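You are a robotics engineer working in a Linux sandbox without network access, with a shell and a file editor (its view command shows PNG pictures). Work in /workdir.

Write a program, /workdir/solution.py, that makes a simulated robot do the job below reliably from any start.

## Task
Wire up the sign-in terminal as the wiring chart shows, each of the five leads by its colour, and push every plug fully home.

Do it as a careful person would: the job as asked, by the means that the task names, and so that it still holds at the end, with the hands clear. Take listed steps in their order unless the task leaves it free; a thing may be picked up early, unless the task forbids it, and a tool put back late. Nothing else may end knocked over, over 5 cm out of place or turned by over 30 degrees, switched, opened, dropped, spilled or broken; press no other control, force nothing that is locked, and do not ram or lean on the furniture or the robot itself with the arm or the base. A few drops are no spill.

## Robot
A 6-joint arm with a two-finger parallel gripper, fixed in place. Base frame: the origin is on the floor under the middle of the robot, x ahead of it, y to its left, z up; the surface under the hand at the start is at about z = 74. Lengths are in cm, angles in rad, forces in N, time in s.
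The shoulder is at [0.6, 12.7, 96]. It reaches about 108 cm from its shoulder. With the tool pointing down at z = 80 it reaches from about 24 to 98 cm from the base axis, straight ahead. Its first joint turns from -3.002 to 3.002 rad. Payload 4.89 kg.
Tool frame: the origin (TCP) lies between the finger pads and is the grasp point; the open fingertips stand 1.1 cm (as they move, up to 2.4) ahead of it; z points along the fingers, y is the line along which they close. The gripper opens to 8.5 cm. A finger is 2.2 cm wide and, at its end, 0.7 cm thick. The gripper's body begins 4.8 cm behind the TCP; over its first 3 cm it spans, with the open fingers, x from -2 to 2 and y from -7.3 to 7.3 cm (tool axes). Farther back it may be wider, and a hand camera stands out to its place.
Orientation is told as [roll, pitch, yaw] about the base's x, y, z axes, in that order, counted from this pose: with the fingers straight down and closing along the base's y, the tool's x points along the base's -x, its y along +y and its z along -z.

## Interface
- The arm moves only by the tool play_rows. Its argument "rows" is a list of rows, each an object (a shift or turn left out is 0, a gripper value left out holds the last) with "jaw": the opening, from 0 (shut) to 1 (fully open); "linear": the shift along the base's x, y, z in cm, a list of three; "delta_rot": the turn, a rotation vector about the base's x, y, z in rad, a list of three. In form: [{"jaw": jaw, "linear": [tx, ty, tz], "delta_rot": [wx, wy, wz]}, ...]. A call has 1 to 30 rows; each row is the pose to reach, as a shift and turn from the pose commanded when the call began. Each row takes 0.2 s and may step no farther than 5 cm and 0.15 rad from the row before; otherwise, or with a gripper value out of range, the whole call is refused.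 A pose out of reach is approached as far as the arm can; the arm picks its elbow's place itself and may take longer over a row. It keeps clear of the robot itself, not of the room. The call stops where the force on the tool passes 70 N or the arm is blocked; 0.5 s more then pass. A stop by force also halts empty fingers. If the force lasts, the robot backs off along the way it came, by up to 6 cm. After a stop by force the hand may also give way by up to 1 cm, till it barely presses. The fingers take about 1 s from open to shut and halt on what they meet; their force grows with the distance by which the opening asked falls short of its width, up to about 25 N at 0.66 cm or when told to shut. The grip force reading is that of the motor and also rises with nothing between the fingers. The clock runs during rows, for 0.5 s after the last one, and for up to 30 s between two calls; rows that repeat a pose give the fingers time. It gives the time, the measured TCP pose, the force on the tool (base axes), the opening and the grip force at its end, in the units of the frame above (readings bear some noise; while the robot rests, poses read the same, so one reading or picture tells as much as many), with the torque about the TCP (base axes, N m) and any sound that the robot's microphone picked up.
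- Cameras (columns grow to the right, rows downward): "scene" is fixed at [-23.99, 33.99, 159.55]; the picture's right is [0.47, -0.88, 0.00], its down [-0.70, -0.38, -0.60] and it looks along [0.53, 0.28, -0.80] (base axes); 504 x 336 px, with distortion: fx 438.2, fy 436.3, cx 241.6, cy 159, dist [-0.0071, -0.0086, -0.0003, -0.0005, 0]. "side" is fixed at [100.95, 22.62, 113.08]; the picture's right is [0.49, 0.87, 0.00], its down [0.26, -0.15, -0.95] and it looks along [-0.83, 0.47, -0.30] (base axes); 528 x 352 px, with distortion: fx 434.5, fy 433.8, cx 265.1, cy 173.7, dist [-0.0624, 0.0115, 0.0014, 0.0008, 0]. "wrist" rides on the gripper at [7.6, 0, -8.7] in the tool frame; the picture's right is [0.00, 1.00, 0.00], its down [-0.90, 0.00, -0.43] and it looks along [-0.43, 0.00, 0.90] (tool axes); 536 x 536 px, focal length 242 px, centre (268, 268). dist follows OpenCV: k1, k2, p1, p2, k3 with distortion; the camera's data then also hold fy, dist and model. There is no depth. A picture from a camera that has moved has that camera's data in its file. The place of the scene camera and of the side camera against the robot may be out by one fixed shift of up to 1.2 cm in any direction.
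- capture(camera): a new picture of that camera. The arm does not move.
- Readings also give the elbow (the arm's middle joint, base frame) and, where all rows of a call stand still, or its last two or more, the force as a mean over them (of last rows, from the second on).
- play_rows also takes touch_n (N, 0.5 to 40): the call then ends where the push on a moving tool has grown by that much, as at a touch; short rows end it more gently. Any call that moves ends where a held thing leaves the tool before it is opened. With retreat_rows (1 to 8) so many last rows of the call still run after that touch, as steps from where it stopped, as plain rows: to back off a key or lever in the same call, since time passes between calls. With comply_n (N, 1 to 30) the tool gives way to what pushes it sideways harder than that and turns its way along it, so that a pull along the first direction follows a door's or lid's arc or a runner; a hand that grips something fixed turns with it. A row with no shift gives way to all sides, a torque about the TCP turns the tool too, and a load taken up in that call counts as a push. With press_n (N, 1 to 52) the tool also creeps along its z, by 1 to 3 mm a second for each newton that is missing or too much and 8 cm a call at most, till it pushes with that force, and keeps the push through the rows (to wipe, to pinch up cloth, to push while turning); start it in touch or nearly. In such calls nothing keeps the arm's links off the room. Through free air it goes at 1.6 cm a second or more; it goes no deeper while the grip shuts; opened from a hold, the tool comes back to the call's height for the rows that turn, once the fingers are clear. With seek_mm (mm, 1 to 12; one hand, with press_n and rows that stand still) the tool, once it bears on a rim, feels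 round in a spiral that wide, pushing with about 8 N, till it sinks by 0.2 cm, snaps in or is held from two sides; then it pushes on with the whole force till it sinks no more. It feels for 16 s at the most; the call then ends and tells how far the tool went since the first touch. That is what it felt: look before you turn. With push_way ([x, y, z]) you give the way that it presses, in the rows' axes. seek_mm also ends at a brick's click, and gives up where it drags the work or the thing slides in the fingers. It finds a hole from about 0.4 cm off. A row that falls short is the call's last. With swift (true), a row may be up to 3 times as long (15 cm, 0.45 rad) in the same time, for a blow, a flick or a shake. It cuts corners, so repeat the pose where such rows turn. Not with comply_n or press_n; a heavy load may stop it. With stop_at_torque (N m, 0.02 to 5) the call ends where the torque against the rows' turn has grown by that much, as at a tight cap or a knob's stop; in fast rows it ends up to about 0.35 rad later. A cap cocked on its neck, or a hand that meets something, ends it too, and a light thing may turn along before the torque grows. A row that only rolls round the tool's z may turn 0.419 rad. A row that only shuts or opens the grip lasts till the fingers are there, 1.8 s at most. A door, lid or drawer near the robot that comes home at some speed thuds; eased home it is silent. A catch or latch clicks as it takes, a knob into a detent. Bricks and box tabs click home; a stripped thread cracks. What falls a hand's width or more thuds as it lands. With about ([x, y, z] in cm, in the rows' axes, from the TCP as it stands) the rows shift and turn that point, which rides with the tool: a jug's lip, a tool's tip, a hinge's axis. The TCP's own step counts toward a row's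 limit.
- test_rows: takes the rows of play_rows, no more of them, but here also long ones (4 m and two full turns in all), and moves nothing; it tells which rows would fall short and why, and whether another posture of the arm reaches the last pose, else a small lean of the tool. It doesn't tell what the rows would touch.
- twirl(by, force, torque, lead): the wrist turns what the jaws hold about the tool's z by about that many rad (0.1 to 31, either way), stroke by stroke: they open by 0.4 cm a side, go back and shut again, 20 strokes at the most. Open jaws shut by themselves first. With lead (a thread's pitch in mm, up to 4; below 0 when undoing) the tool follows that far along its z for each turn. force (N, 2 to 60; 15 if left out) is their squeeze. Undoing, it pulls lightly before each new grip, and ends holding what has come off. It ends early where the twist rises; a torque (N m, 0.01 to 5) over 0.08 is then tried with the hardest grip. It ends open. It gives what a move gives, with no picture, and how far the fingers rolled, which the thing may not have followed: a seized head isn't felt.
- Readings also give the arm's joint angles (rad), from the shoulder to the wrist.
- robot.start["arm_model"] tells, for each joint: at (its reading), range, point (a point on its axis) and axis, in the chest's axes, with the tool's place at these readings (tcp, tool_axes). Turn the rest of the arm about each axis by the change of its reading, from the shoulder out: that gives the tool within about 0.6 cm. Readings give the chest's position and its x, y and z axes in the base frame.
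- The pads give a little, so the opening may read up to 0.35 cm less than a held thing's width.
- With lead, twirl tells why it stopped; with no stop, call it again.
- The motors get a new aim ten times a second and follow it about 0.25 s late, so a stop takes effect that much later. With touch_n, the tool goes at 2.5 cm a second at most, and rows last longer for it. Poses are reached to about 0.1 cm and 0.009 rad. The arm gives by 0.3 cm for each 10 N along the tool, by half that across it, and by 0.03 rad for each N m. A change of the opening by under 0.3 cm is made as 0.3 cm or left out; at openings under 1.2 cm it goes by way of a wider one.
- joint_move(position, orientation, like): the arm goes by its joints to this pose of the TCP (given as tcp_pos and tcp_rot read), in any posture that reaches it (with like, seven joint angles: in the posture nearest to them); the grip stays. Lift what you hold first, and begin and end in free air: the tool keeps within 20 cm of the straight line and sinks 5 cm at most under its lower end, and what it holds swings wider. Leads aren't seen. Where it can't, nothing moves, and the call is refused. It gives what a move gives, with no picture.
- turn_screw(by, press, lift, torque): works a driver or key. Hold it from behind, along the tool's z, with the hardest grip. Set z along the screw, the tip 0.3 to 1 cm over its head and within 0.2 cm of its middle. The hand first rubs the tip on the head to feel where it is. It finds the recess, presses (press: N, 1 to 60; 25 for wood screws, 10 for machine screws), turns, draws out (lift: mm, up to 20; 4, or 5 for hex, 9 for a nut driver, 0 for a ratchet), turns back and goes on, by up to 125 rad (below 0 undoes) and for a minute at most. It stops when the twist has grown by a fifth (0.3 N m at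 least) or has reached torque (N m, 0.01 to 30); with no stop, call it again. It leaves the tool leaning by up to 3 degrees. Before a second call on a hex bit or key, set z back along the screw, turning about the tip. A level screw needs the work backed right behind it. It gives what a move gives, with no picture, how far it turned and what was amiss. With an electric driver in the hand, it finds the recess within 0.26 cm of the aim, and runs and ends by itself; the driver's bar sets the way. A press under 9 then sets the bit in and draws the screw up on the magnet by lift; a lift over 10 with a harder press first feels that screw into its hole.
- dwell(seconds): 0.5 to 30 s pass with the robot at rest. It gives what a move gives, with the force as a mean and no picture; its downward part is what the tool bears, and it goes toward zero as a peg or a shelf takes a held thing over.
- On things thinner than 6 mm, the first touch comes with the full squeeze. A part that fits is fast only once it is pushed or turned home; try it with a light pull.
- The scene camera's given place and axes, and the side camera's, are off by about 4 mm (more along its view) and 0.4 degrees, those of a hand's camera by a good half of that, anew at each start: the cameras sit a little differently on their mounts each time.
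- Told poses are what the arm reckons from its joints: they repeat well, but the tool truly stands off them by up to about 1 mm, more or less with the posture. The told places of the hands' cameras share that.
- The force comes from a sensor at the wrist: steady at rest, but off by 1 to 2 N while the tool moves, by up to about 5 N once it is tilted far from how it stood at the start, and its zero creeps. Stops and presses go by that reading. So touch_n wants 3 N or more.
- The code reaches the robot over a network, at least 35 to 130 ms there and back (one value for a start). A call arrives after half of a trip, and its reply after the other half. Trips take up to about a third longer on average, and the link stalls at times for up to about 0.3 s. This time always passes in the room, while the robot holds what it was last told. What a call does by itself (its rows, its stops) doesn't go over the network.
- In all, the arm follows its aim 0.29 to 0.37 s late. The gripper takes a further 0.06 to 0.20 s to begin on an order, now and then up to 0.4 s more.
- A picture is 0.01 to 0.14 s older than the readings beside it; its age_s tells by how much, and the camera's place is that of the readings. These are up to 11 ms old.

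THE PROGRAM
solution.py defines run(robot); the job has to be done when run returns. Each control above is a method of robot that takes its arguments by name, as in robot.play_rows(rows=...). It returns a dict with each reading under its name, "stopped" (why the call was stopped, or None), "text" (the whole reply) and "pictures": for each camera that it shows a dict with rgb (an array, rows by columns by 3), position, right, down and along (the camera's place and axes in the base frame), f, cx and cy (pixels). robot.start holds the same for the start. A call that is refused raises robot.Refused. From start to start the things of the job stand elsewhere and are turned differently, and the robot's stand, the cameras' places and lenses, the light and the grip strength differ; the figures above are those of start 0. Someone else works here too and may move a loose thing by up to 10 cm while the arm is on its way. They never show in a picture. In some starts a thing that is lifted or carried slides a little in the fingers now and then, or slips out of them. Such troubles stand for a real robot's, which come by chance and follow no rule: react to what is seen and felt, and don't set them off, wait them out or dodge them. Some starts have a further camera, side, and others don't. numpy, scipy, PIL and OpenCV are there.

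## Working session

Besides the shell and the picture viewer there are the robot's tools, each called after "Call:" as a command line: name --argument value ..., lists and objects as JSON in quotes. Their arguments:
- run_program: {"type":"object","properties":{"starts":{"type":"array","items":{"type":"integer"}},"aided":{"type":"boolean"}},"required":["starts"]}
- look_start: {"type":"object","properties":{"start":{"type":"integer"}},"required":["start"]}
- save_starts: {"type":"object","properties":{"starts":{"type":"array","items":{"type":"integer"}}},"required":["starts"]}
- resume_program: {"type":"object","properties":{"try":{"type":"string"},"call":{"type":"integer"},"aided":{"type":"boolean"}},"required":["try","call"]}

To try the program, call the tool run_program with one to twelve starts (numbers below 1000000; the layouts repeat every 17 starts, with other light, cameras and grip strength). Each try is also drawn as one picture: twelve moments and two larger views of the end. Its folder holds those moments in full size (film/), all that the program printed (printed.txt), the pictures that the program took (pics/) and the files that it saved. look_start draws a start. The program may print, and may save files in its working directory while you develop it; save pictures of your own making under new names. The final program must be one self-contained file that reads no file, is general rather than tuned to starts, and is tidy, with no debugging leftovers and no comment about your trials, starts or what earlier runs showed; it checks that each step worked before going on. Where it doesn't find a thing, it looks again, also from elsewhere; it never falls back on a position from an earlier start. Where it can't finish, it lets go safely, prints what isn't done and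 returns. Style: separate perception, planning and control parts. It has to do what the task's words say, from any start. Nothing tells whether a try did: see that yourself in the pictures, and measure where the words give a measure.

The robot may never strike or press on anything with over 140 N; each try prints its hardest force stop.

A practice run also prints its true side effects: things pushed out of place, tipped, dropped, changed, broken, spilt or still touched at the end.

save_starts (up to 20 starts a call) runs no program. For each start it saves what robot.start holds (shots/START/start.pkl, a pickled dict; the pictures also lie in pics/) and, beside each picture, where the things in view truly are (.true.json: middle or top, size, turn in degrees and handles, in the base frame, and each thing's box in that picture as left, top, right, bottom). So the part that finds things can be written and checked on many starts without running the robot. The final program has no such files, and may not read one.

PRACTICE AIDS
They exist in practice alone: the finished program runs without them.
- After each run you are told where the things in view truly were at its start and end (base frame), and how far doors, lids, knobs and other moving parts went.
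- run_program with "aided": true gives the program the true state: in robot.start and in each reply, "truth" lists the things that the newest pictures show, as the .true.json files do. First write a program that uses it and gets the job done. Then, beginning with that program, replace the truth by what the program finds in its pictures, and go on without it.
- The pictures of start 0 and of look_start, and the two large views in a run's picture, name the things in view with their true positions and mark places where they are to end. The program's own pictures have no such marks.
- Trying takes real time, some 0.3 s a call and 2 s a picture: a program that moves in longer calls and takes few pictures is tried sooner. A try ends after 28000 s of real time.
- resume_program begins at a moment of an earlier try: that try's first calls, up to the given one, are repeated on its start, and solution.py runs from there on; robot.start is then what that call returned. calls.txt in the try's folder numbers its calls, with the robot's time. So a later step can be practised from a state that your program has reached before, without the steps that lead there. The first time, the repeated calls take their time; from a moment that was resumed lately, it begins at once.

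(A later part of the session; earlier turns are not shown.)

View /workdir/runs/002_start5/pics/000_scene.png

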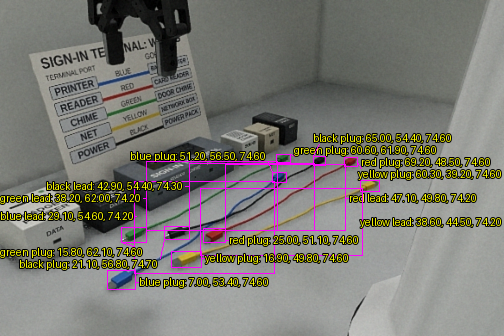

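```bash
cd /workdir; ls -R runs; python3 -c "
import cv2, numpy as np
ims=[cv2.imread(f'shots/{i}/pics/000_wrist.png') for i in [1,4,9,10,13,16]]
cv2.imwrite('v/a.png',np.vstack([np.hstack(ims[i*3:i*3+3]) for i in range(2)]))
"; grep -h -o '"name": "[^"]*"' shots/*/pics/*.true.json | sort | uniq -c; grep -o '{"name": "wiring chart[^}]*}' shots/*/pics/*.true.json
```

```text
runs:
002_start5

runs/002_start5:
pics

runs/002_start5/pics:
000_scene.json
000_scene.png
000_side.json
000_side.png
000_wrist.json
000_wrist.png
     51 "name": "black lead"
    102 "name": "black plug"
     51 "name": "blue lead"
    102 "name": "blue plug"
      3 "name": "blue tray"
     51 "name": "green lead"
    102 "name": "green plug"
     51 "name": "red lead"
    102 "name": "red plug"
     12 "name": "wiring chart"
     51 "name": "yellow lead"
    102 "name": "yellow plug"
shots/1/pics/000_scene.true.json:{"name": "wiring chart", "centre": [23.5, 88.5, 88.7], "size": [42.0, 12.5, 29.5], "yaw": 1.0, "tilt": 0, "foot_top_z": [74.0, 103.5], "box": [248, 58, 412, 210]}
shots/1/pics/000_side.true.json:{"name": "wiring chart", "centre": [23.5, 88.5, 88.7], "size": [42.0, 12.5, 29.5], "yaw": 1.0, "tilt": 0, "foot_top_z": [74.0, 103.5], "box": [283, 42, 401, 192]}
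shots/1/pics/000_wrist.true.json:{"name": "wiring chart", "centre": [23.5, 88.5, 88.7], "size": [42.0, 12.5, 29.5], "yaw": 1.0, "tilt": 0, "foot_top_z": [74.0, 103.5], "box": [408, 125, 536, 419]}
shots/13/pics/000_scene.true.json:{"name": "wiring chart", "centre": [34.3, 87.8, 88.7], "size": [42.0, 12.5, 29.5], "yaw": 6.0, "tilt": 0, "foot_top_z": [74.0, 103.5], "box": [252, 52, 431, 205]}
shots/13/pics/000_side.true.json:{"name": "wiring chart", "centre": [34.3, 87.8, 88.7], "size": [42.0, 12.5, 29.5], "yaw": 6.0, "tilt": 0, "foot_top_z": [74.0, 103.5], "box": [44, 19, 185, 229]}
shots/13/pics/000_wrist.true.json:{"name": "wiring chart", "centre": [34.3, 87.8, 88.7], "size": [42.0, 12.5, 29.5], "yaw": 6.0, "tilt": 0, "foot_top_z": [74.0, 103.5], "box": [443, 0, 536, 349]}
shots/8/pics/000_scene.true.json:{"name": "wiring chart", "centre": [38.7, 89.8, 88.7], "size": [42.0, 12.5, 29.5], "yaw": 1.0, "tilt": 0, "foot_top_z": [74.0, 103.5], "box": [337, 58, 514, 267]}
shots/8/pics/000_side.true.json:{"name": "wiring chart", "centre": [38.7, 89.8, 88.7], "size": [42.0, 12.5, 29.5], "yaw": 1.0, "tilt": 0, "foot_top_z": [74.0, 103.5], "box": [30, 119, 235, 324]}
shots/8/pics/000_wrist.true.json:{"name": "wiring chart", "centre": [38.7, 89.8, 88.7], "size": [42.0, 12.5, 29.5], "yaw": 1.0, "tilt": 0, "foot_top_z": [74.0, 103.5], "box": [388, 145, 536, 465]}
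shots/9/pics/000_scene.true.json:{"name": "wiring chart", "centre": [50.3, 87.4, 88.7], "size": [42.0, 12.5, 29.5], "yaw": 2.0, "tilt": 0, "foot_top_z": [74.0, 103.5], "box": [295, 52, 472, 222]}
shots/9/pics/000_side.true.json:{"name": "wiring chart", "centre": [50.3, 87.4, 88.7], "size": [42.0, 12.5, 29.5], "yaw": 2.0, "tilt": 0, "foot_top_z": [74.0, 103.5], "box": [134, 294, 362, 359]}
shots/9/pics/000_wrist.true.json:{"name": "wiring chart", "centre": [50.3, 87.4, 88.7], "size": [42.0, 12.5, 29.5], "yaw": 2.0, "tilt": 0, "foot_top_z": [74.0, 103.5], "box": [408, 150, 536, 415]}
```

View /workdir/v/a.png

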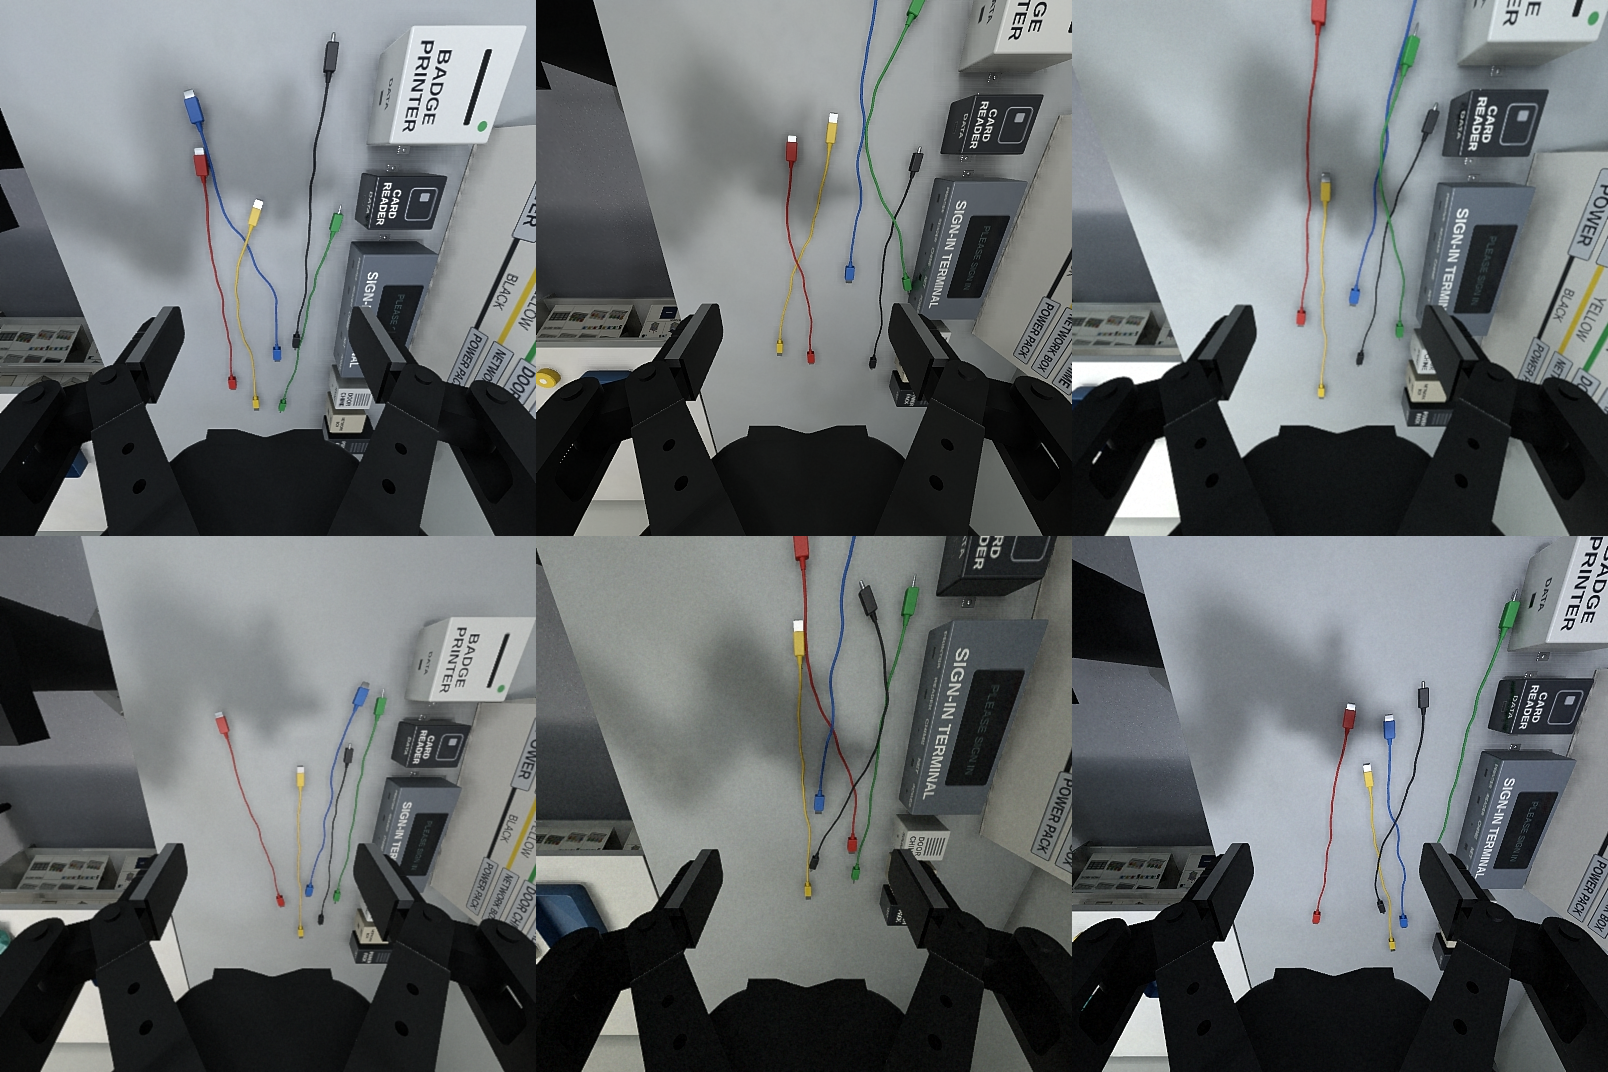

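```bash
mkdir -p /workdir/dev; cd /workdir; cat > dev/base.py <<'EOF'
import numpy as np, cv2, pickle, time
from scipy.spatial.transform import Rotation as Rot
R0=np.diag([-1.,1.,-1.])
def rpy2R(r): return Rot.from_euler('xyz',r).as_matrix()@R0
def R2rpy(R): return Rot.from_matrix(R@R0.T).as_euler('xyz')
def toolR(heading,lean=0.):
    # heading: direction (rad) in which the camera looks; lean>0: fingers point forward
    return Rot.from_euler('z',heading).as_matrix()@Rot.from_euler('y',-lean).as_matrix()@R0
class Arm:
    def __init__(s,robot):
        s.r=robot; s.last=robot.start
        s.p=np.array(robot.start['tcp_pos'],float); s.R=rpy2R(robot.start['tcp_rot']); s.n=0
    def meas(s): return np.array(s.last['tcp_pos'],float), rpy2R(s.last['tcp_rot'])
    def move(s,p,R=None,jaw=None,step=4.,rstep=.13,hold=0,**kw):
        p=np.array(p,float); R=s.R if R is None else R
        d=p-s.p; w=Rot.from_matrix(R@s.R.T).as_rotvec()
        n=max(1,int(np.ceil(max(np.linalg.norm(d)/step,np.linalg.norm(w)/rstep))))
        assert n+hold<=30
        rows=[dict(linear=list(d*k/n),delta_rot=list(w*k/n)) for k in list(range(1,n+1))+[n]*hold]
        if jaw is not None:
            for r in rows: r['jaw']=jaw
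        s.last=s.r.play_rows(rows=rows,**kw)
        s.p,s.R=p,R
        pm,Rm=s.meas()
        print('move',p.round(2),'err',(pm-p).round(2),Rot.from_matrix(Rm@R.T).as_rotvec().round(4),'F',s.last['wrist_force'],'w',s.last['gripper_width'],s.last['finger_force'],s.last['stopped'],'pics',list(s.last.get('pictures',{})))
        if s.last['stopped']: print(s.last['text']); s.p,s.R=pm,Rm
        return s.last
    def snap(s,name,cam='wrist'):
        r=s.r.capture(camera=cam)
        pickle.dump(r,open(name+'.pkl','wb'))
        return r
EOF
cat dev/base.py > solution.py; cat >> solution.py <<'EOF'
def run(robot):
    a=Arm(robot)
    H=np.pi/2
    r=a.move([28,58,108],toolR(H),hold=2); print(r['text']); print(list(r))
    r=a.snap('over'); print(r['text']); print(list(r))
    a.move([28,66,92],toolR(H),hold=2); a.snap('mid')
    for x in [0,12,22,32,46,56,66]:
        a.move([x,71,84],toolR(H,0.45),hold=2); a.snap('port%d'%x)
    for i,(x,y) in enumerate([(50,66),(59,64),(33,64),(16,53),(5,63),(-8,73)]):
        a.move([x,y-2,84],toolR(H,0),hold=2); a.snap('plug%d'%i)
EOF
```

```text
(no output)
```

Call:
run_program --starts '[0]' --aided true

```text
start 0: the program ran to its end; ended at 33 s after 30 calls; force stops 0; side effects: none; picture: runs/003_start0/film.png
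truly, at the start (base frame, cm): blue lead middle [12.9, 71.0, 74.3]; blue plug middle [33.2, 63.8, 74.6], turned -115.0 degrees; blue plug middle [-8.6, 74.2, 74.6], turned 77.0 degrees; red lead middle [37.7, 58.5, 74.2]; red plug middle [16.1, 53.3, 74.6], turned 104.0 degrees; red plug middle [59.1, 64.1, 74.6], turned -69.0 degrees; green lead middle [23.4, 71.6, 74.4]; green plug middle [45.5, 72.3, 74.6], turned -89.0 degrees; green plug middle [3.2, 63.9, 74.7], turned 132.0 degrees; yellow lead middle [28.5, 61.6, 74.2]; yellow plug middle [6.2, 60.0, 74.6], turned 94.0 degrees; yellow plug middle [50.8, 63.7, 74.6], turned -83.0 degrees; black lead middle [25.7, 67.7, 74.2]; black plug middle [47.7, 67.1, 74.6], turned -91.0 degrees; black plug middle [3.5, 68.2, 74.6], turned 87.0 degrees; blue tray middle [69.0, 7.0, 75.7], turned -90.0 degrees
truly, at the end (base frame, cm): blue lead middle [12.9, 71.0, 74.3]; blue plug middle [33.2, 63.8, 74.6], turned -115.0 degrees; blue plug middle [-8.6, 74.2, 74.6], turned 77.0 degrees; red lead middle [37.7, 58.5, 74.2]; red plug middle [16.1, 53.3, 74.6], turned 104.0 degrees; red plug middle [59.1, 64.1, 74.6], turned -69.0 degrees; green lead middle [23.4, 71.6, 74.4]; green plug middle [45.5, 72.3, 74.6], turned -89.0 degrees; green plug middle [3.2, 63.9, 74.7], turned 132.0 degrees; yellow lead middle [28.5, 61.6, 74.2]; yellow plug middle [6.2, 60.0, 74.6], turned 94.0 degrees; yellow plug middle [50.8, 63.7, 74.6], turned -83.0 degrees; black lead middle [25.7, 67.7, 74.2]; black plug middle [47.7, 67.1, 74.6], turned -91.0 degrees; black plug middle [3.5, 68.2, 74.6], turned 87.0 degrees; wiring chart middle [22.5, 97.0, 88.7], turned 3.0 degrees
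move [ 28.  58. 108.] err [-0.07 -0.03  0.07] [ 0.002  -0.     -0.0048] F [0.3, -0.1, -0.4] w 8.51 0.0 None pics []
time_s: 3.7
tcp_pos: [27.93, 57.97, 108.07]
tcp_rot: [0.0, -0.002, 1.566]
wrist_force: [0.3, -0.1, -0.4]
mean force: [0.08, -0.1, -0.11]
ft_torque: [0.04, 0.03, -0.01]
gripper_width: 8.51
finger_force: 0.0
joint angles: [0.991, 0.276, 0.0, 1.414, 1.691, 1.571, -0.576]
elbow: [11.71, 10.0, 136.9]
joints allow a turn about the tool's z of: [3.491, -2.443]
chest position: [-0.01, -0.01, 96.0]
chest axes: [[1.0, 0.0, 0.0], [0.0, 1.0, 0.0], [0.0, 0.0, 1.0]]
['stopped', 'text', 'time_s', 'tcp_pos', 'tcp_rot', 'wrist_force', 'mean force', 'ft_torque', 'gripper_width', 'finger_force', 'joint angles', 'elbow', "joints allow a turn about the tool's z of", 'chest position', 'chest axes', 'truth', 'pictures']
taken
['stopped', 'text', 'taken', 'truth', 'pictures']
move [28. 66. 92.] err [-0.04 -0.01 -0.01] [0.     0.     0.0032] F [-0.7, -0.4, 0.5] w 8.51 0.1 None pics []
move [ 0. 71. 84.] err [-0.03  0.    0.05] [-0.002   0.     -0.0028] F [0.8, -0.4, 0.2] w 8.51 0.1 None pics []
move [12. 71. 84.] err [-0.02  0.    0.02] [-0.002   0.0018 -0.0019] F [0.7, -0.2, 0.4] w 8.51 0.0 None pics []
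move [22. 71. 84.] err [-0.03  0.02  0.  ] [-0.002   0.0018 -0.0009] F [0.7, -0.7, 0.0] w 8.51 0.0 None pics []
move [32. 71. 84.] err [ 0.02 -0.01  0.03] [-0.002   0.0018 -0.0029] F [0.3, -0.7, 0.1] w 8.51 0.0 None pics []
move [46. 71. 84.] err [-0.05  0.04  0.05] [-0.001   0.0018 -0.0009] F [0.1, -0.5, -0.2] w 8.51 0.1 None pics []
move [56. 71. 84.] err [-0.03  0.   -0.01] [-0.001   0.0018 -0.0009] F [1.1, -0.4, 0.5] w 8.51 0.1 None pics []
move [66. 71. 84.] err [-0.06 -0.02  0.04] [-0.001   0.0018 -0.0009] F [0.8, -0.6, 0.8] w 8.51 0.0 None pics []
move [50. 64. 84.] err [-0.02 -0.03 -0.01] [-0.003   0.001  -0.0028] F [0.2, -0.7, 0.1] w 8.51 0.0 None pics []
move [59. 62. 84.] err [-0.03  0.03  0.  ] [-0.003   0.001  -0.0028] F [-0.3, -0.6, 0.2] w 8.51 0.0 None pics []
move [33. 62. 84.] err [ 0.01 -0.03  0.02] [-0.003   0.001  -0.0028] F [-0.2, -0.2, 0.1] w 8.51 0.0 None pics []
move [16. 51. 84.] err [-0.06 -0.02  0.02] [-0.003   0.001  -0.0028] F [0.7, -0.3, -0.3] w 8.51 0.0 None pics []
move [ 5. 61. 84.] err [-0.06  0.02  0.05] [-0.003   0.001  -0.0028] F [1.0, -0.7, 0.1] w 8.51 0.0 None pics []
move [-8. 71. 84.] err [-0.02 -0.03 -0.03] [-0.003   0.001  -0.0028] F [0.5, -0.3, 0.2] w 8.51 0.1 None pics []
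```

```bash
cd /workdir; ls -R runs/003_start0; cat runs/003_start0/calls.txt | cut -c1-200 | head; python3 -c "
import pickle,cv2,numpy as np
def L(n):
    r=pickle.load(open(f'runs/003_start0/{n}.pkl','rb')); return r['pictures']['wrist']['rgb'][:,:,::-1]
cv2.imwrite('v/a.png',np.hstack([cv2.resize(L(n),None,fx=1.5,fy=1.5,interpolation=cv2.INTER_CUBIC) for n in ['over','mid']]))
n=['port0','port12','port22','port32','port46','port56']
cv2.imwrite('v/b.png',np.vstack([np.hstack([L(k) for k in n[:3]]),np.hstack([L(k) for k in n[3:]])]))
n=['plug%d'%i for i in range(6)]
cv2.imwrite('v/c.png',np.vstack([np.hstack([L(k) for k in n[:3]]),np.hstack([L(k) for k in n[3:]])]))
r=pickle.load(open(f'runs/003_start0/mid.pkl','rb')); print(r['truth']); print({k:v for k,v in r['pictures']['wrist'].items() if k!='rgb'})
"
```

```text
runs/003_start0:
calls.txt
film
film.png
mid.pkl
over.pkl
pics
plug0.pkl
plug1.pkl
plug2.pkl
plug3.pkl
plug4.pkl
plug5.pkl
port0.pkl
port12.pkl
port22.pkl
port32.pkl
port46.pkl
port56.pkl
port66.pkl
printed.txt
solution.py

runs/003_start0/film:
00_0s.png
01_6s.png
02_6s.png
03_12s.png
04_12s.png
05_18s.png
06_18s.png
07_24s.png
08_24s.png
09_29s.png
10_29s.png
11_33s.png

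runs/003_start0/pics:
000_scene.json
000_scene.png
000_side.json
000_side.png
000_wrist.json
000_wrist.png
002_wrist.json
002_wrist.png
005_wrist.json
005_wrist.png
007_wrist.json
007_wrist.png
009_wrist.json
009_wrist.png
012_wrist.json
012_wrist.png
014_wrist.json
014_wrist.png
016_wrist.json
016_wrist.png
019_wrist.json
019_wrist.png
021_wrist.json
021_wrist.png
023_wrist.json
023_wrist.png
026_wrist.json
026_wrist.png
028_wrist.json
028_wrist.png
031_wrist.json
031_wrist.png
033_wrist.json
033_wrist.png
035_wrist.json
035_wrist.png
1 3.7 s play_rows
2 3.8 s capture
3 5.9 s play_rows
4 6.0 s capture
5 8.8 s play_rows
6 8.9 s capture
7 10.6 s play_rows
8 10.7 s capture
9 12.4 s play_rows
10 12.5 s capture
[{'name': 'blue lead', 'centre': [12.9, 71.0, 74.3], 'corners': [[31.3, 64.7, 74.7], [31.3, 64.7, 74.7], [-6.5, 73.7, 74.6], [-6.5, 73.7, 74.6]], 'top_z': 74.7}, {'name': 'blue plug', 'centre': [33.2, 63.8, 74.6], 'size': [1.7, 1.2, 4.7], 'yaw': -115.0, 'tilt': 89, 'foot_top_z': [74.0, 75.3]}, {'name': 'blue plug', 'centre': [-8.6, 74.2, 74.6], 'size': [1.7, 1.2, 4.7], 'yaw': 77.0, 'tilt': 90, 'foot_top_z': [74.0, 75.2]}, {'name': 'red lead', 'centre': [37.7, 58.5, 74.2], 'corners': [[18.2, 53.9, 74.6], [57.1, 63.3, 74.6], [57.1, 63.3, 74.6], [18.2, 53.9, 74.6]], 'top_z': 74.6}, {'name': 'red plug', 'centre': [16.1, 53.3, 74.6], 'size': [1.7, 1.2, 4.7], 'yaw': 104.0, 'tilt': 90, 'foot_top_z': [74.0, 75.2]}, {'name': 'red plug', 'centre': [59.1, 64.1, 74.6], 'size': [1.7, 1.2, 4.7], 'yaw': -69.0, 'tilt': 90, 'foot_top_z': [74.0, 75.2]}, {'name': 'green lead', 'centre': [23.4, 71.6, 74.4], 'corners': [[5.0, 65.5, 74.8], [43.1, 72.3, 74.6], [43.1, 72.3, 74.6], [5.0, 65.5, 74.8]], 'top_z': 74.8}, {'name': 'green plug', 'centre': [45.5, 72.3, 74.6], 'size': [1.4, 1.2, 5.2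], 'yaw': -89.0, 'tilt': 90, 'foot_top_z': [74.0, 75.2]}, {'name': 'green plug', 'centre': [3.2, 63.9, 74.7], 'size': [1.4, 1.2, 5.2], 'yaw': 132.0, 'tilt': 87, 'foot_top_z': [73.9, 75.4]}, {'name': 'yellow lead', 'centre': [28.5, 61.6, 74.2], 'corners': [[8.5, 60.2, 74.6], [48.4, 63.4, 74.6], [48.4, 63.4, 74.6], [8.5, 60.2, 74.6]], 'top_z': 74.6}, {'name': 'yellow plug', 'centre': [6.2, 60.0, 74.6], 'size': [1.4, 1.2, 5.1], 'yaw': 94.0, 'tilt': 90, 'foot_top_z': [74.0, 75.2]}, {'name': 'yellow plug', 'centre': [50.8, 63.7, 74.6], 'size': [1.4, 1.2, 5.1], 'yaw': -83.0, 'tilt': 90, 'foot_top_z': [74.0, 75.2]}, {'name': 'black lead', 'centre': [25.7, 67.7, 74.2], 'corners': [[5.7, 68.1, 74.6], [45.6, 67.2, 74.6], [45.6, 67.2, 74.6], [5.7, 68.1, 74.6]], 'top_z': 74.6}, {'name': 'black plug', 'centre': [47.7, 67.1, 74.6], 'size': [1.4, 1.2, 4.8], 'yaw': -91.0, 'tilt': 90, 'foot_top_z': [74.0, 75.2]}, {'name': 'black plug', 'centre': [3.5, 68.2, 74.6], 'size': [1.4, 1.2, 4.8], 'yaw': 87.0, 'tilt': 90, 'foot_top_z': [74.0, 75.2]}, {'name': 'wiring chart', 'centre': [22.5, 97.0, 88.7], 'size': [42.0, 12.5, 29.5], 'yaw': 3.0, 'tilt': 0, 'foot_top_z': [74.0, 103.5]}]
{'position': array([ 28.03,  58.47, 100.68]), 'right': array([-1.0e+00, -3.4e-03, -3.0e-04]), 'down': array([-0.0032,  0.9034,  0.4287]), 'along': array([-0.0012,  0.4287, -0.9034]), 'f': 241.6, 'cx': 268.0, 'cy': 268.0, 'age_s': 0.054}
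```

View /workdir/v/a.png

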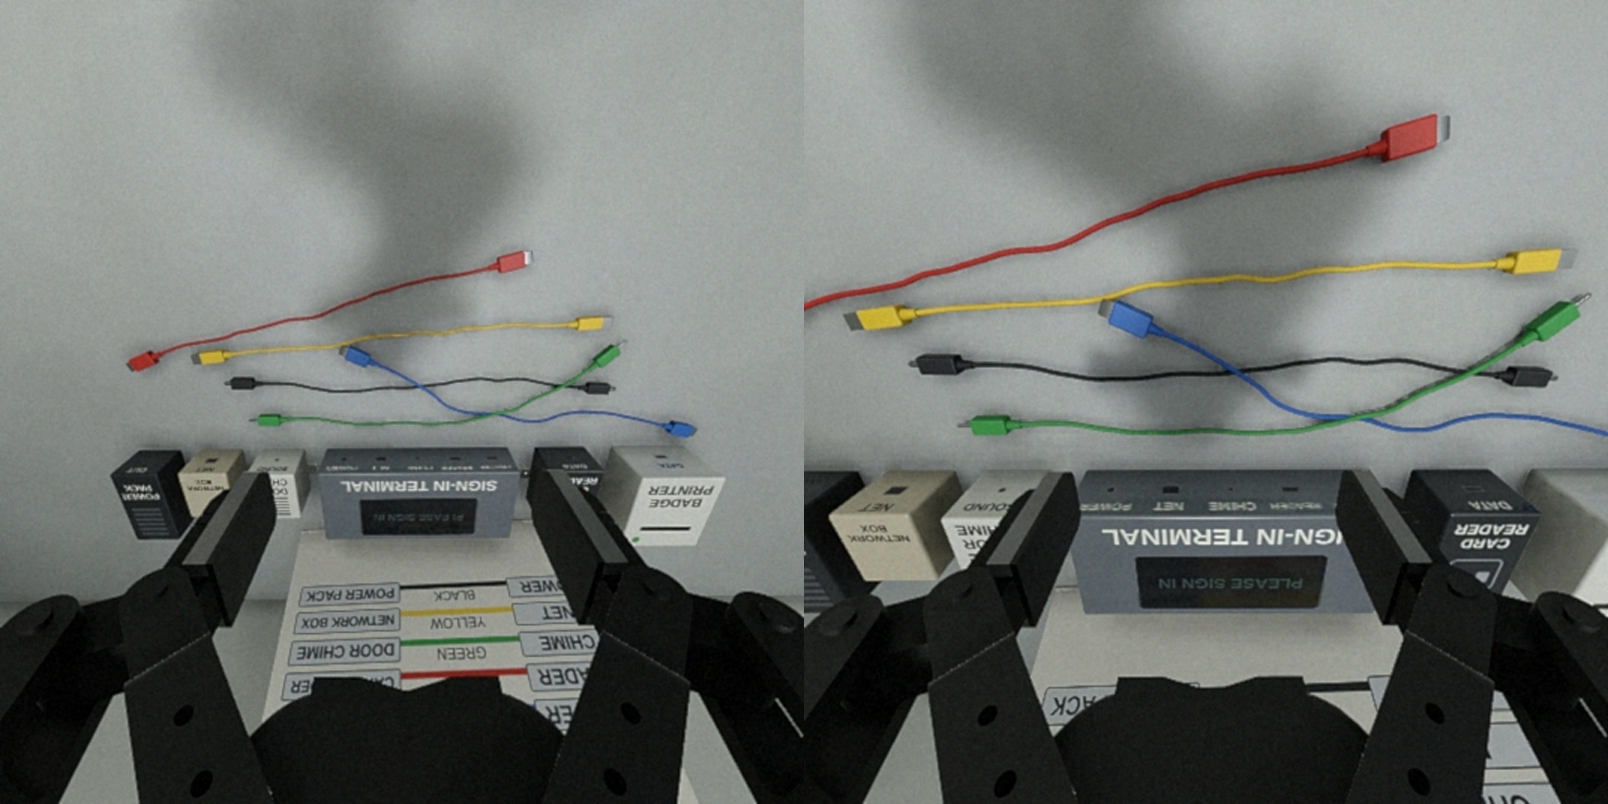

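View /workdir/v/b.png

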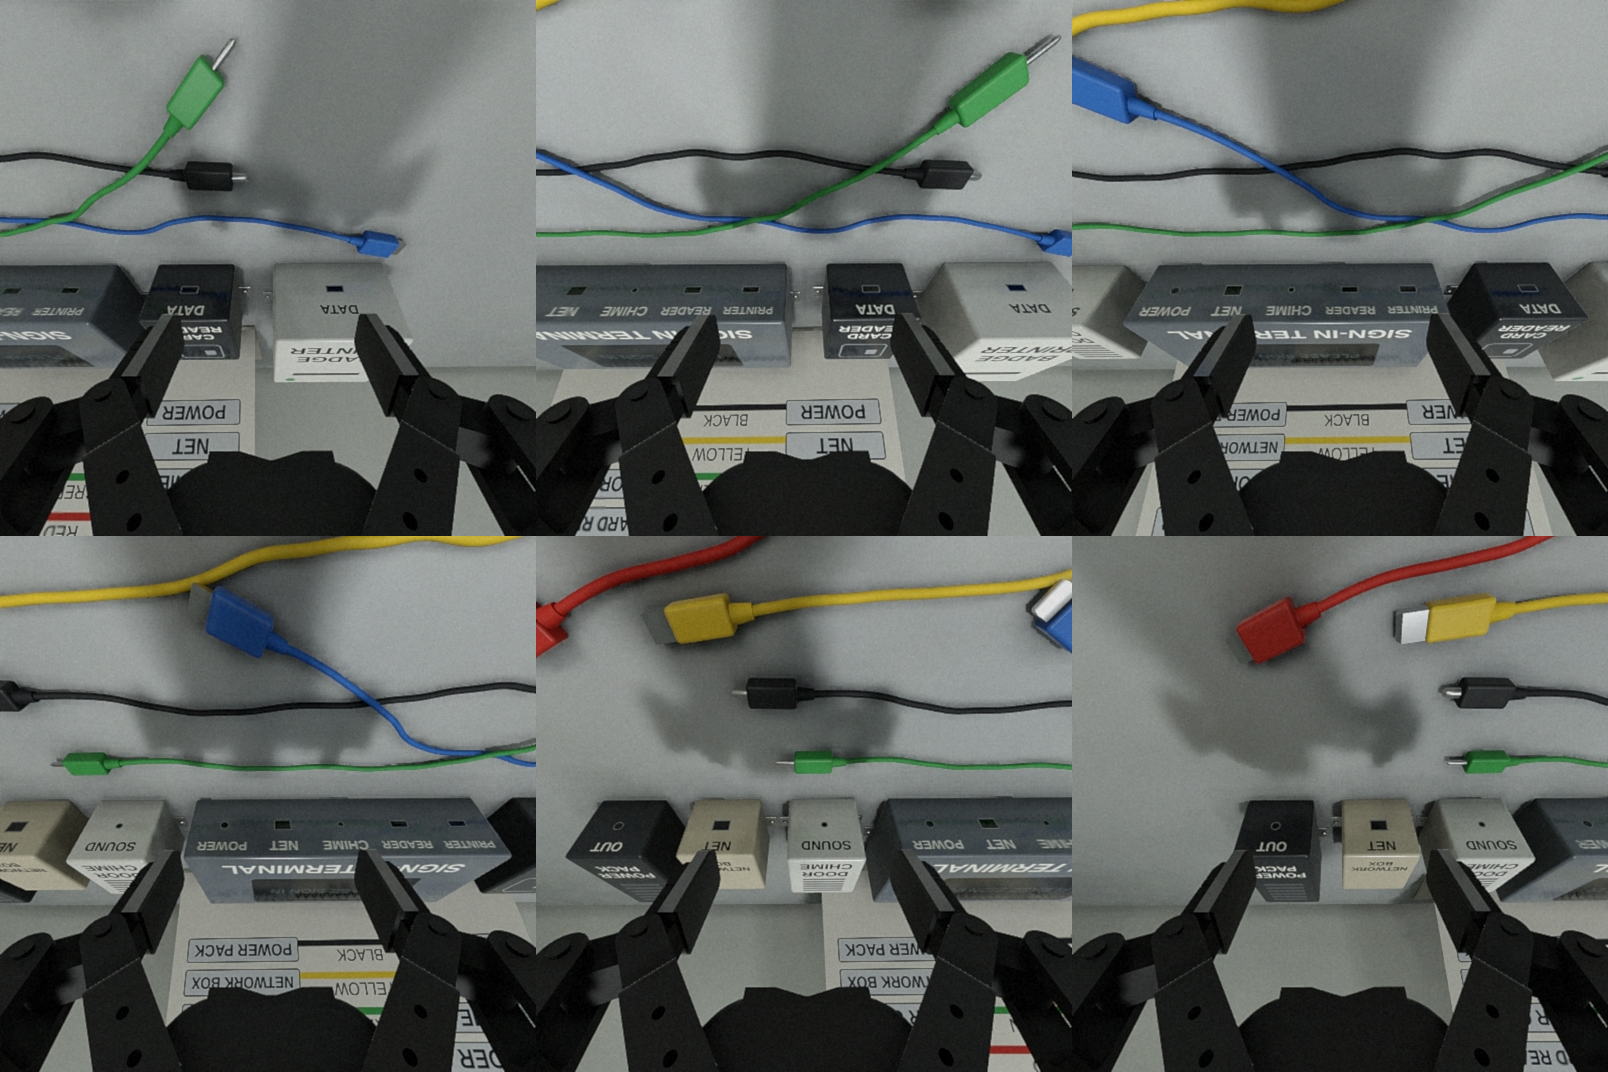

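View /workdir/v/c.png

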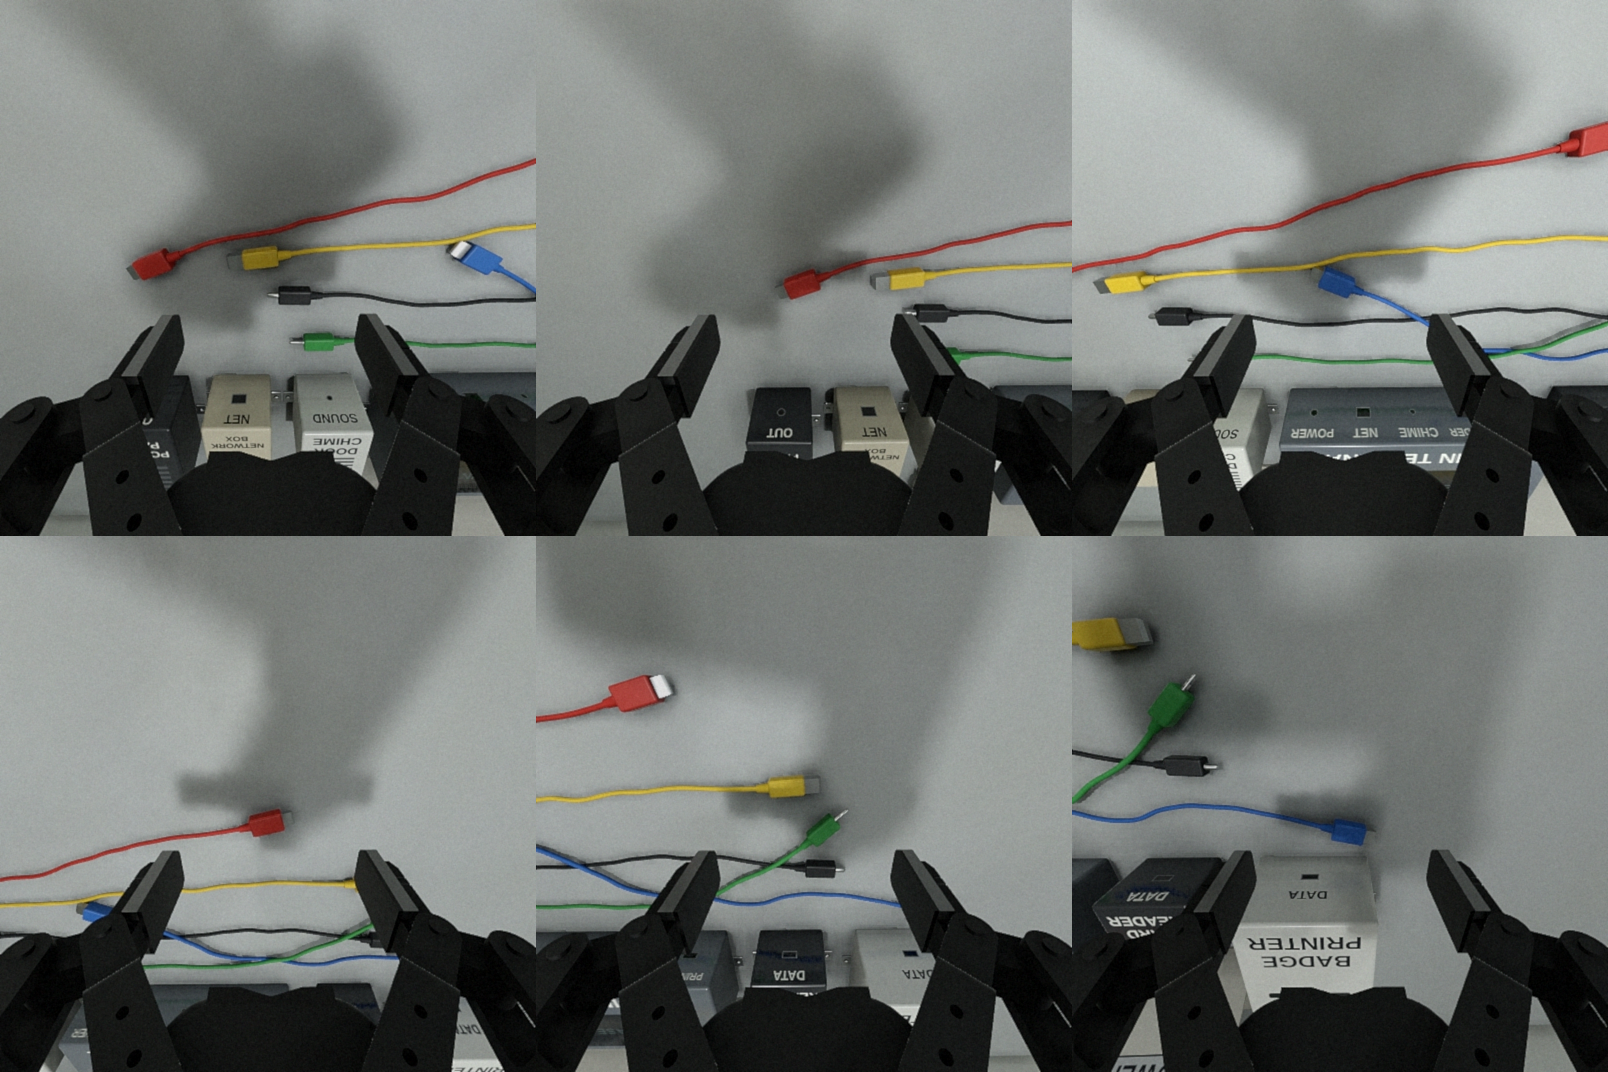

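```bash
cd /workdir; cat > dev/vis.py <<'EOF'
import numpy as np, cv2, pickle, json
def load(p,cam='wrist'):
    r=pickle.load(open(p,'rb')); return r['pictures'][cam]
def loadpng(p):
    c=json.load(open(p[:-4]+'.json')); c={k:(np.array(v) if isinstance(v,list) else v) for k,v in c.items()}; c['rgb']=cv2.imread(p)[:,:,::-1].copy(); return c
def proj(c,P):
    d=np.asarray(P,float)-c['position']
    z=d@c['along']; x=d@c['right']/z; y=d@c['down']/z
    if 'dist' in c:
        k1,k2,p1,p2,k3=c['dist']; r2=x*x+y*y; s=1+k1*r2+k2*r2**2+k3*r2**3
        x,y=x*s+2*p1*x*y+p2*(r2+2*x*x),y*s+p1*(r2+2*y*y)+2*p2*x*y
    u=np.stack([c['f']*x+c['cx'],c.get('fy',c['f'])*y+c['cy']],-1)
    u[z<=0]=-1e4
    return u
def ray(c,u):
    u=np.asarray(u,float)
    return c['along']+((u[...,0]-c['cx'])/c['f'])[...,None]*c['right']+((u[...,1]-c['cy'])/c['f'])[...,None]*c['down']
def hit(c,u,p0,n):
    d=ray(c,u); t=((np.array(p0)-c['position'])@n)/(d@n); return c['position']+d*t[...,None]
def rect(c,o,a,b,na,nb,res):
    A,B=np.meshgrid(np.arange(na)*res,np.arange(nb)*res)
    P=np.array(o,float)+A[...,None]*np.array(a,float)+B[...,None]*np.array(b,float)
    u=proj(c,P).astype(np.float32)
    return cv2.remap(c['rgb'],u[...,0],u[...,1],cv2.INTER_CUBIC)
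def save(n,im): cv2.imwrite('/workdir/v/'+n+'.png',np.ascontiguousarray(im[:,:,::-1]) if im.ndim==3 else im)
EOF
cd dev; python3 -c "
from vis import *
D='../runs/003_start0/'
for n,u in [('port0',[335,264]),('port0',[190,264]),('port22',[230,264]),('port32',[340,263]),('port46',[285,263]),('port56',[205,264])]:
    print(n,hit(load(D+n+'.pkl'),np.array(u),[0,0,74],np.array([0,0,1.])))
rows=[]
for n in ['port0','port12','port22','port32','port46','port56']:
    c=load(D+n+'.pkl')
    rows.append(rect(c,[-12,78.1,82],[1,0,0],[0,0,-1],1600,180,0.05))
save('a',np.vstack(rows))
"
```

```text
port0 [-6.32617632 77.94435668 74.        ]
port0 [ 7.35061323 77.91617901 74.        ]
port22 [25.58453002 77.88507635 74.        ]
port32 [25.24308898 77.81312166 74.        ]
port46 [44.40467463 77.79727693 74.        ]
port56 [61.91692094 77.85274744 74.        ]
```

View /workdir/v/a.png

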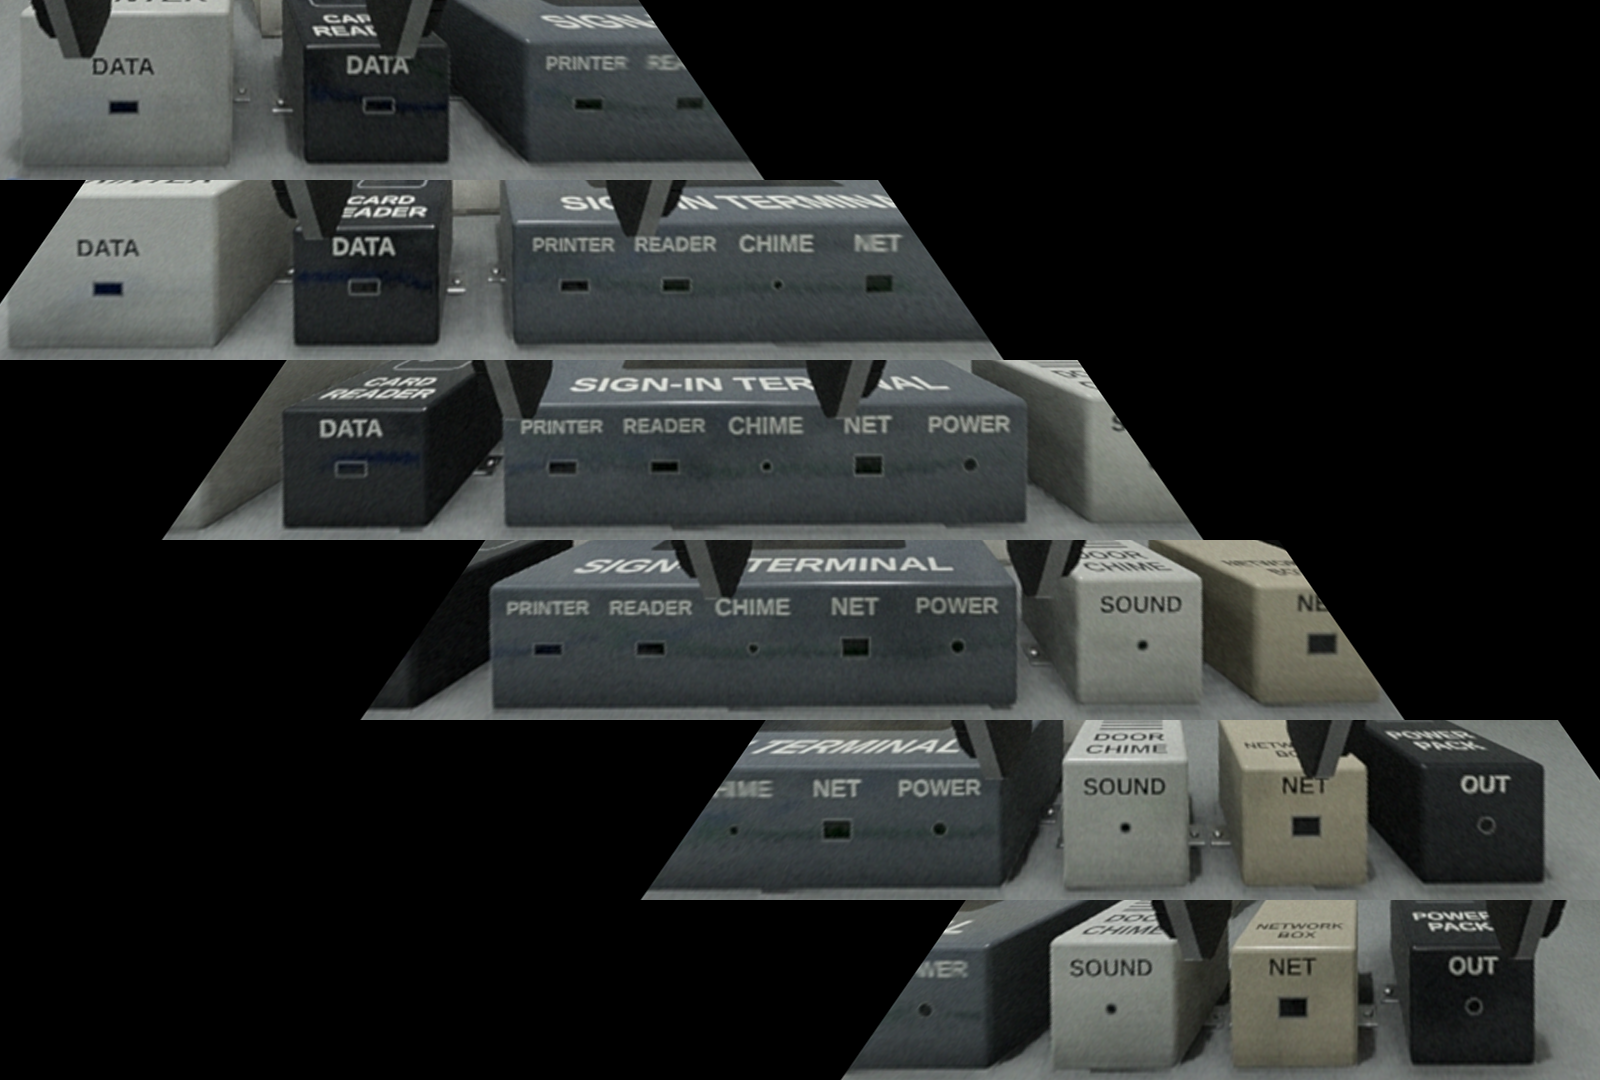

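```bash
cd /workdir/dev; python3 -c "
from vis import *
from scipy.spatial.transform import Rotation as Rot
D='../runs/003_start0/'
def tri(obs):
    A=np.zeros((3,3));b=np.zeros(3);L=[]
    for n,P in obs:
        c=load(D+n+'.pkl'); d=np.array(P)-c['position']; d/=np.linalg.norm(d); M=np.eye(3)-np.outer(d,d); A+=M; b+=M@c['position'];L.append((M,c['position']))
    X=np.linalg.solve(A,b); return X.round(2),[round(float(np.linalg.norm(M@(X-p))),3) for M,p in L]
N=['port0','port12','port22','port32','port46','port56']
def o(i,u,v): return N[i],[-12+u*.05,78.1,82-(v-180*i)*.05]
print(tri([o(0,588,104),o(1,574,285),o(2,563,467),o(3,548,649)]))
print(tri([o(0,123,106),o(1,108,289)]))
print(tri([o(2,970,464),o(3,957,646),o(4,939,829),o(5,924,1010)]))
print(tri([o(3,1142,645),o(4,1125,827),o(5,1111,1009)]))
r=pickle.load(open(D+'mid.pkl','rb'))
out=[]
for n in ['mid','plug0']:
    c=load(D+n+'.pkl'); im=cv2.resize(c['rgb'],None,fx=3,fy=3,interpolation=cv2.INTER_CUBIC)
    for t in r['truth']:
        if 'plug' in t['name']:
            a=np.radians(t['yaw']+90); ax=np.array([np.cos(a),np.sin(a),0]); s=np.array([-ax[1],ax[0],0])
            for dz in [.6]:
                P=np.array([np.array(t['centre'])+ax*i*t['size'][2]/2+s*j*t['size'][0]/2+[0,0,dz] for i,j in [(-1,-1),(-1,1),(1,1),(1,-1)]])
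                u=proj(c,P)
                cv2.polylines(im,[np.int32((u+.5)*3-.5)],True,(255,0,255),1)
    out.append(im[200:1100] if n=='mid' else im[650:1100])
save('a',np.vstack(out))
for i in range(17):
    d=pickle.load(open(f'../shots/{i}/start.pkl','rb')); c=d['pictures']['wrist']
    R=Rot.from_euler('xyz',d['tcp_rot']).as_matrix()@np.diag([-1,1,-1.])
    print(i,(R.T@(c['position']-d['tcp_pos'])).round(2),(R.T@c['along']).round(3),(R.T@c['right']).round(3),c['f'],c['cx'],c['cy'])
"
```

```text
(array([16.45, 77.08, 77.38]), [0.088, 0.051, 0.053, 0.11])
(array([-5.54, 77.13, 77.29]), [0.058, 0.058])
(array([35.64, 77.  , 77.38]), [0.126, 0.055, 0.07, 0.108])
(array([44.34, 77.03, 77.38]), [0.079, 0.012, 0.08])
0 [ 7.55  0.03 -8.73] [-0.43  -0.001  0.903] [0.    1.    0.001] 241.6 268.0 268.0
1 [ 7.52  0.01 -8.69] [-0.43   0.001  0.903] [ 0.001  1.    -0.001] 241.6 268.0 268.0
2 [ 7.62 -0.02 -8.69] [-0.429 -0.001  0.903] [-0.001  1.     0.001] 241.6 268.0 268.0
3 [ 7.56 -0.02 -8.68] [-0.431  0.     0.903] [0.002 1.    0.001] 241.6 268.0 268.0
4 [ 7.57 -0.06 -8.72] [-0.431  0.     0.902] [0. 1. 0.] 241.6 268.0 268.0
5 [ 7.6  -0.02 -8.69] [-0.432  0.001  0.902] [ 0.002  1.    -0.   ] 241.6 268.0 268.0
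6 [ 7.55  0.03 -8.72] [-0.43  -0.     0.903] [0.    1.    0.001] 241.6 268.0 268.0
7 [ 7.55  0.03 -8.69] [-0.431  0.     0.903] [ 0.  1. -0.] 241.6 268.0 268.0
8 [ 7.59  0.02 -8.69] [-0.431  0.     0.902] [0.001 1.    0.   ] 241.6 268.0 268.0
9 [ 7.56  0.03 -8.72] [-0.431 -0.     0.902] [0. 1. 0.] 241.6 268.0 268.0
10 [ 7.51 -0.01 -8.73] [-0.43  -0.     0.903] [0.001 1.    0.   ] 241.6 268.0 268.0
11 [ 7.58  0.04 -8.7 ] [-0.431 -0.     0.902] [0.001 1.    0.001] 241.6 268.0 268.0
12 [ 7.56  0.02 -8.72] [-0.43   0.002  0.903] [ 0.001  1.    -0.002] 241.6 268.0 268.0
13 [ 7.52  0.05 -8.73] [-0.43   0.     0.903] [-0.     1.    -0.001] 241.6 268.0 268.0
14 [ 7.61  0.04 -8.71] [-0.43  -0.001  0.903] [0.003 1.    0.002] 241.6 268.0 268.0
15 [ 7.72  0.01 -8.61] [-0.429  0.001  0.903] [ 0.     1.    -0.001] 241.6 268.0 268.0
16 [ 7.59 -0.05 -8.7 ] [-0.431 -0.001  0.902] [0.    1.    0.002] 241.6 268.0 268.0
```

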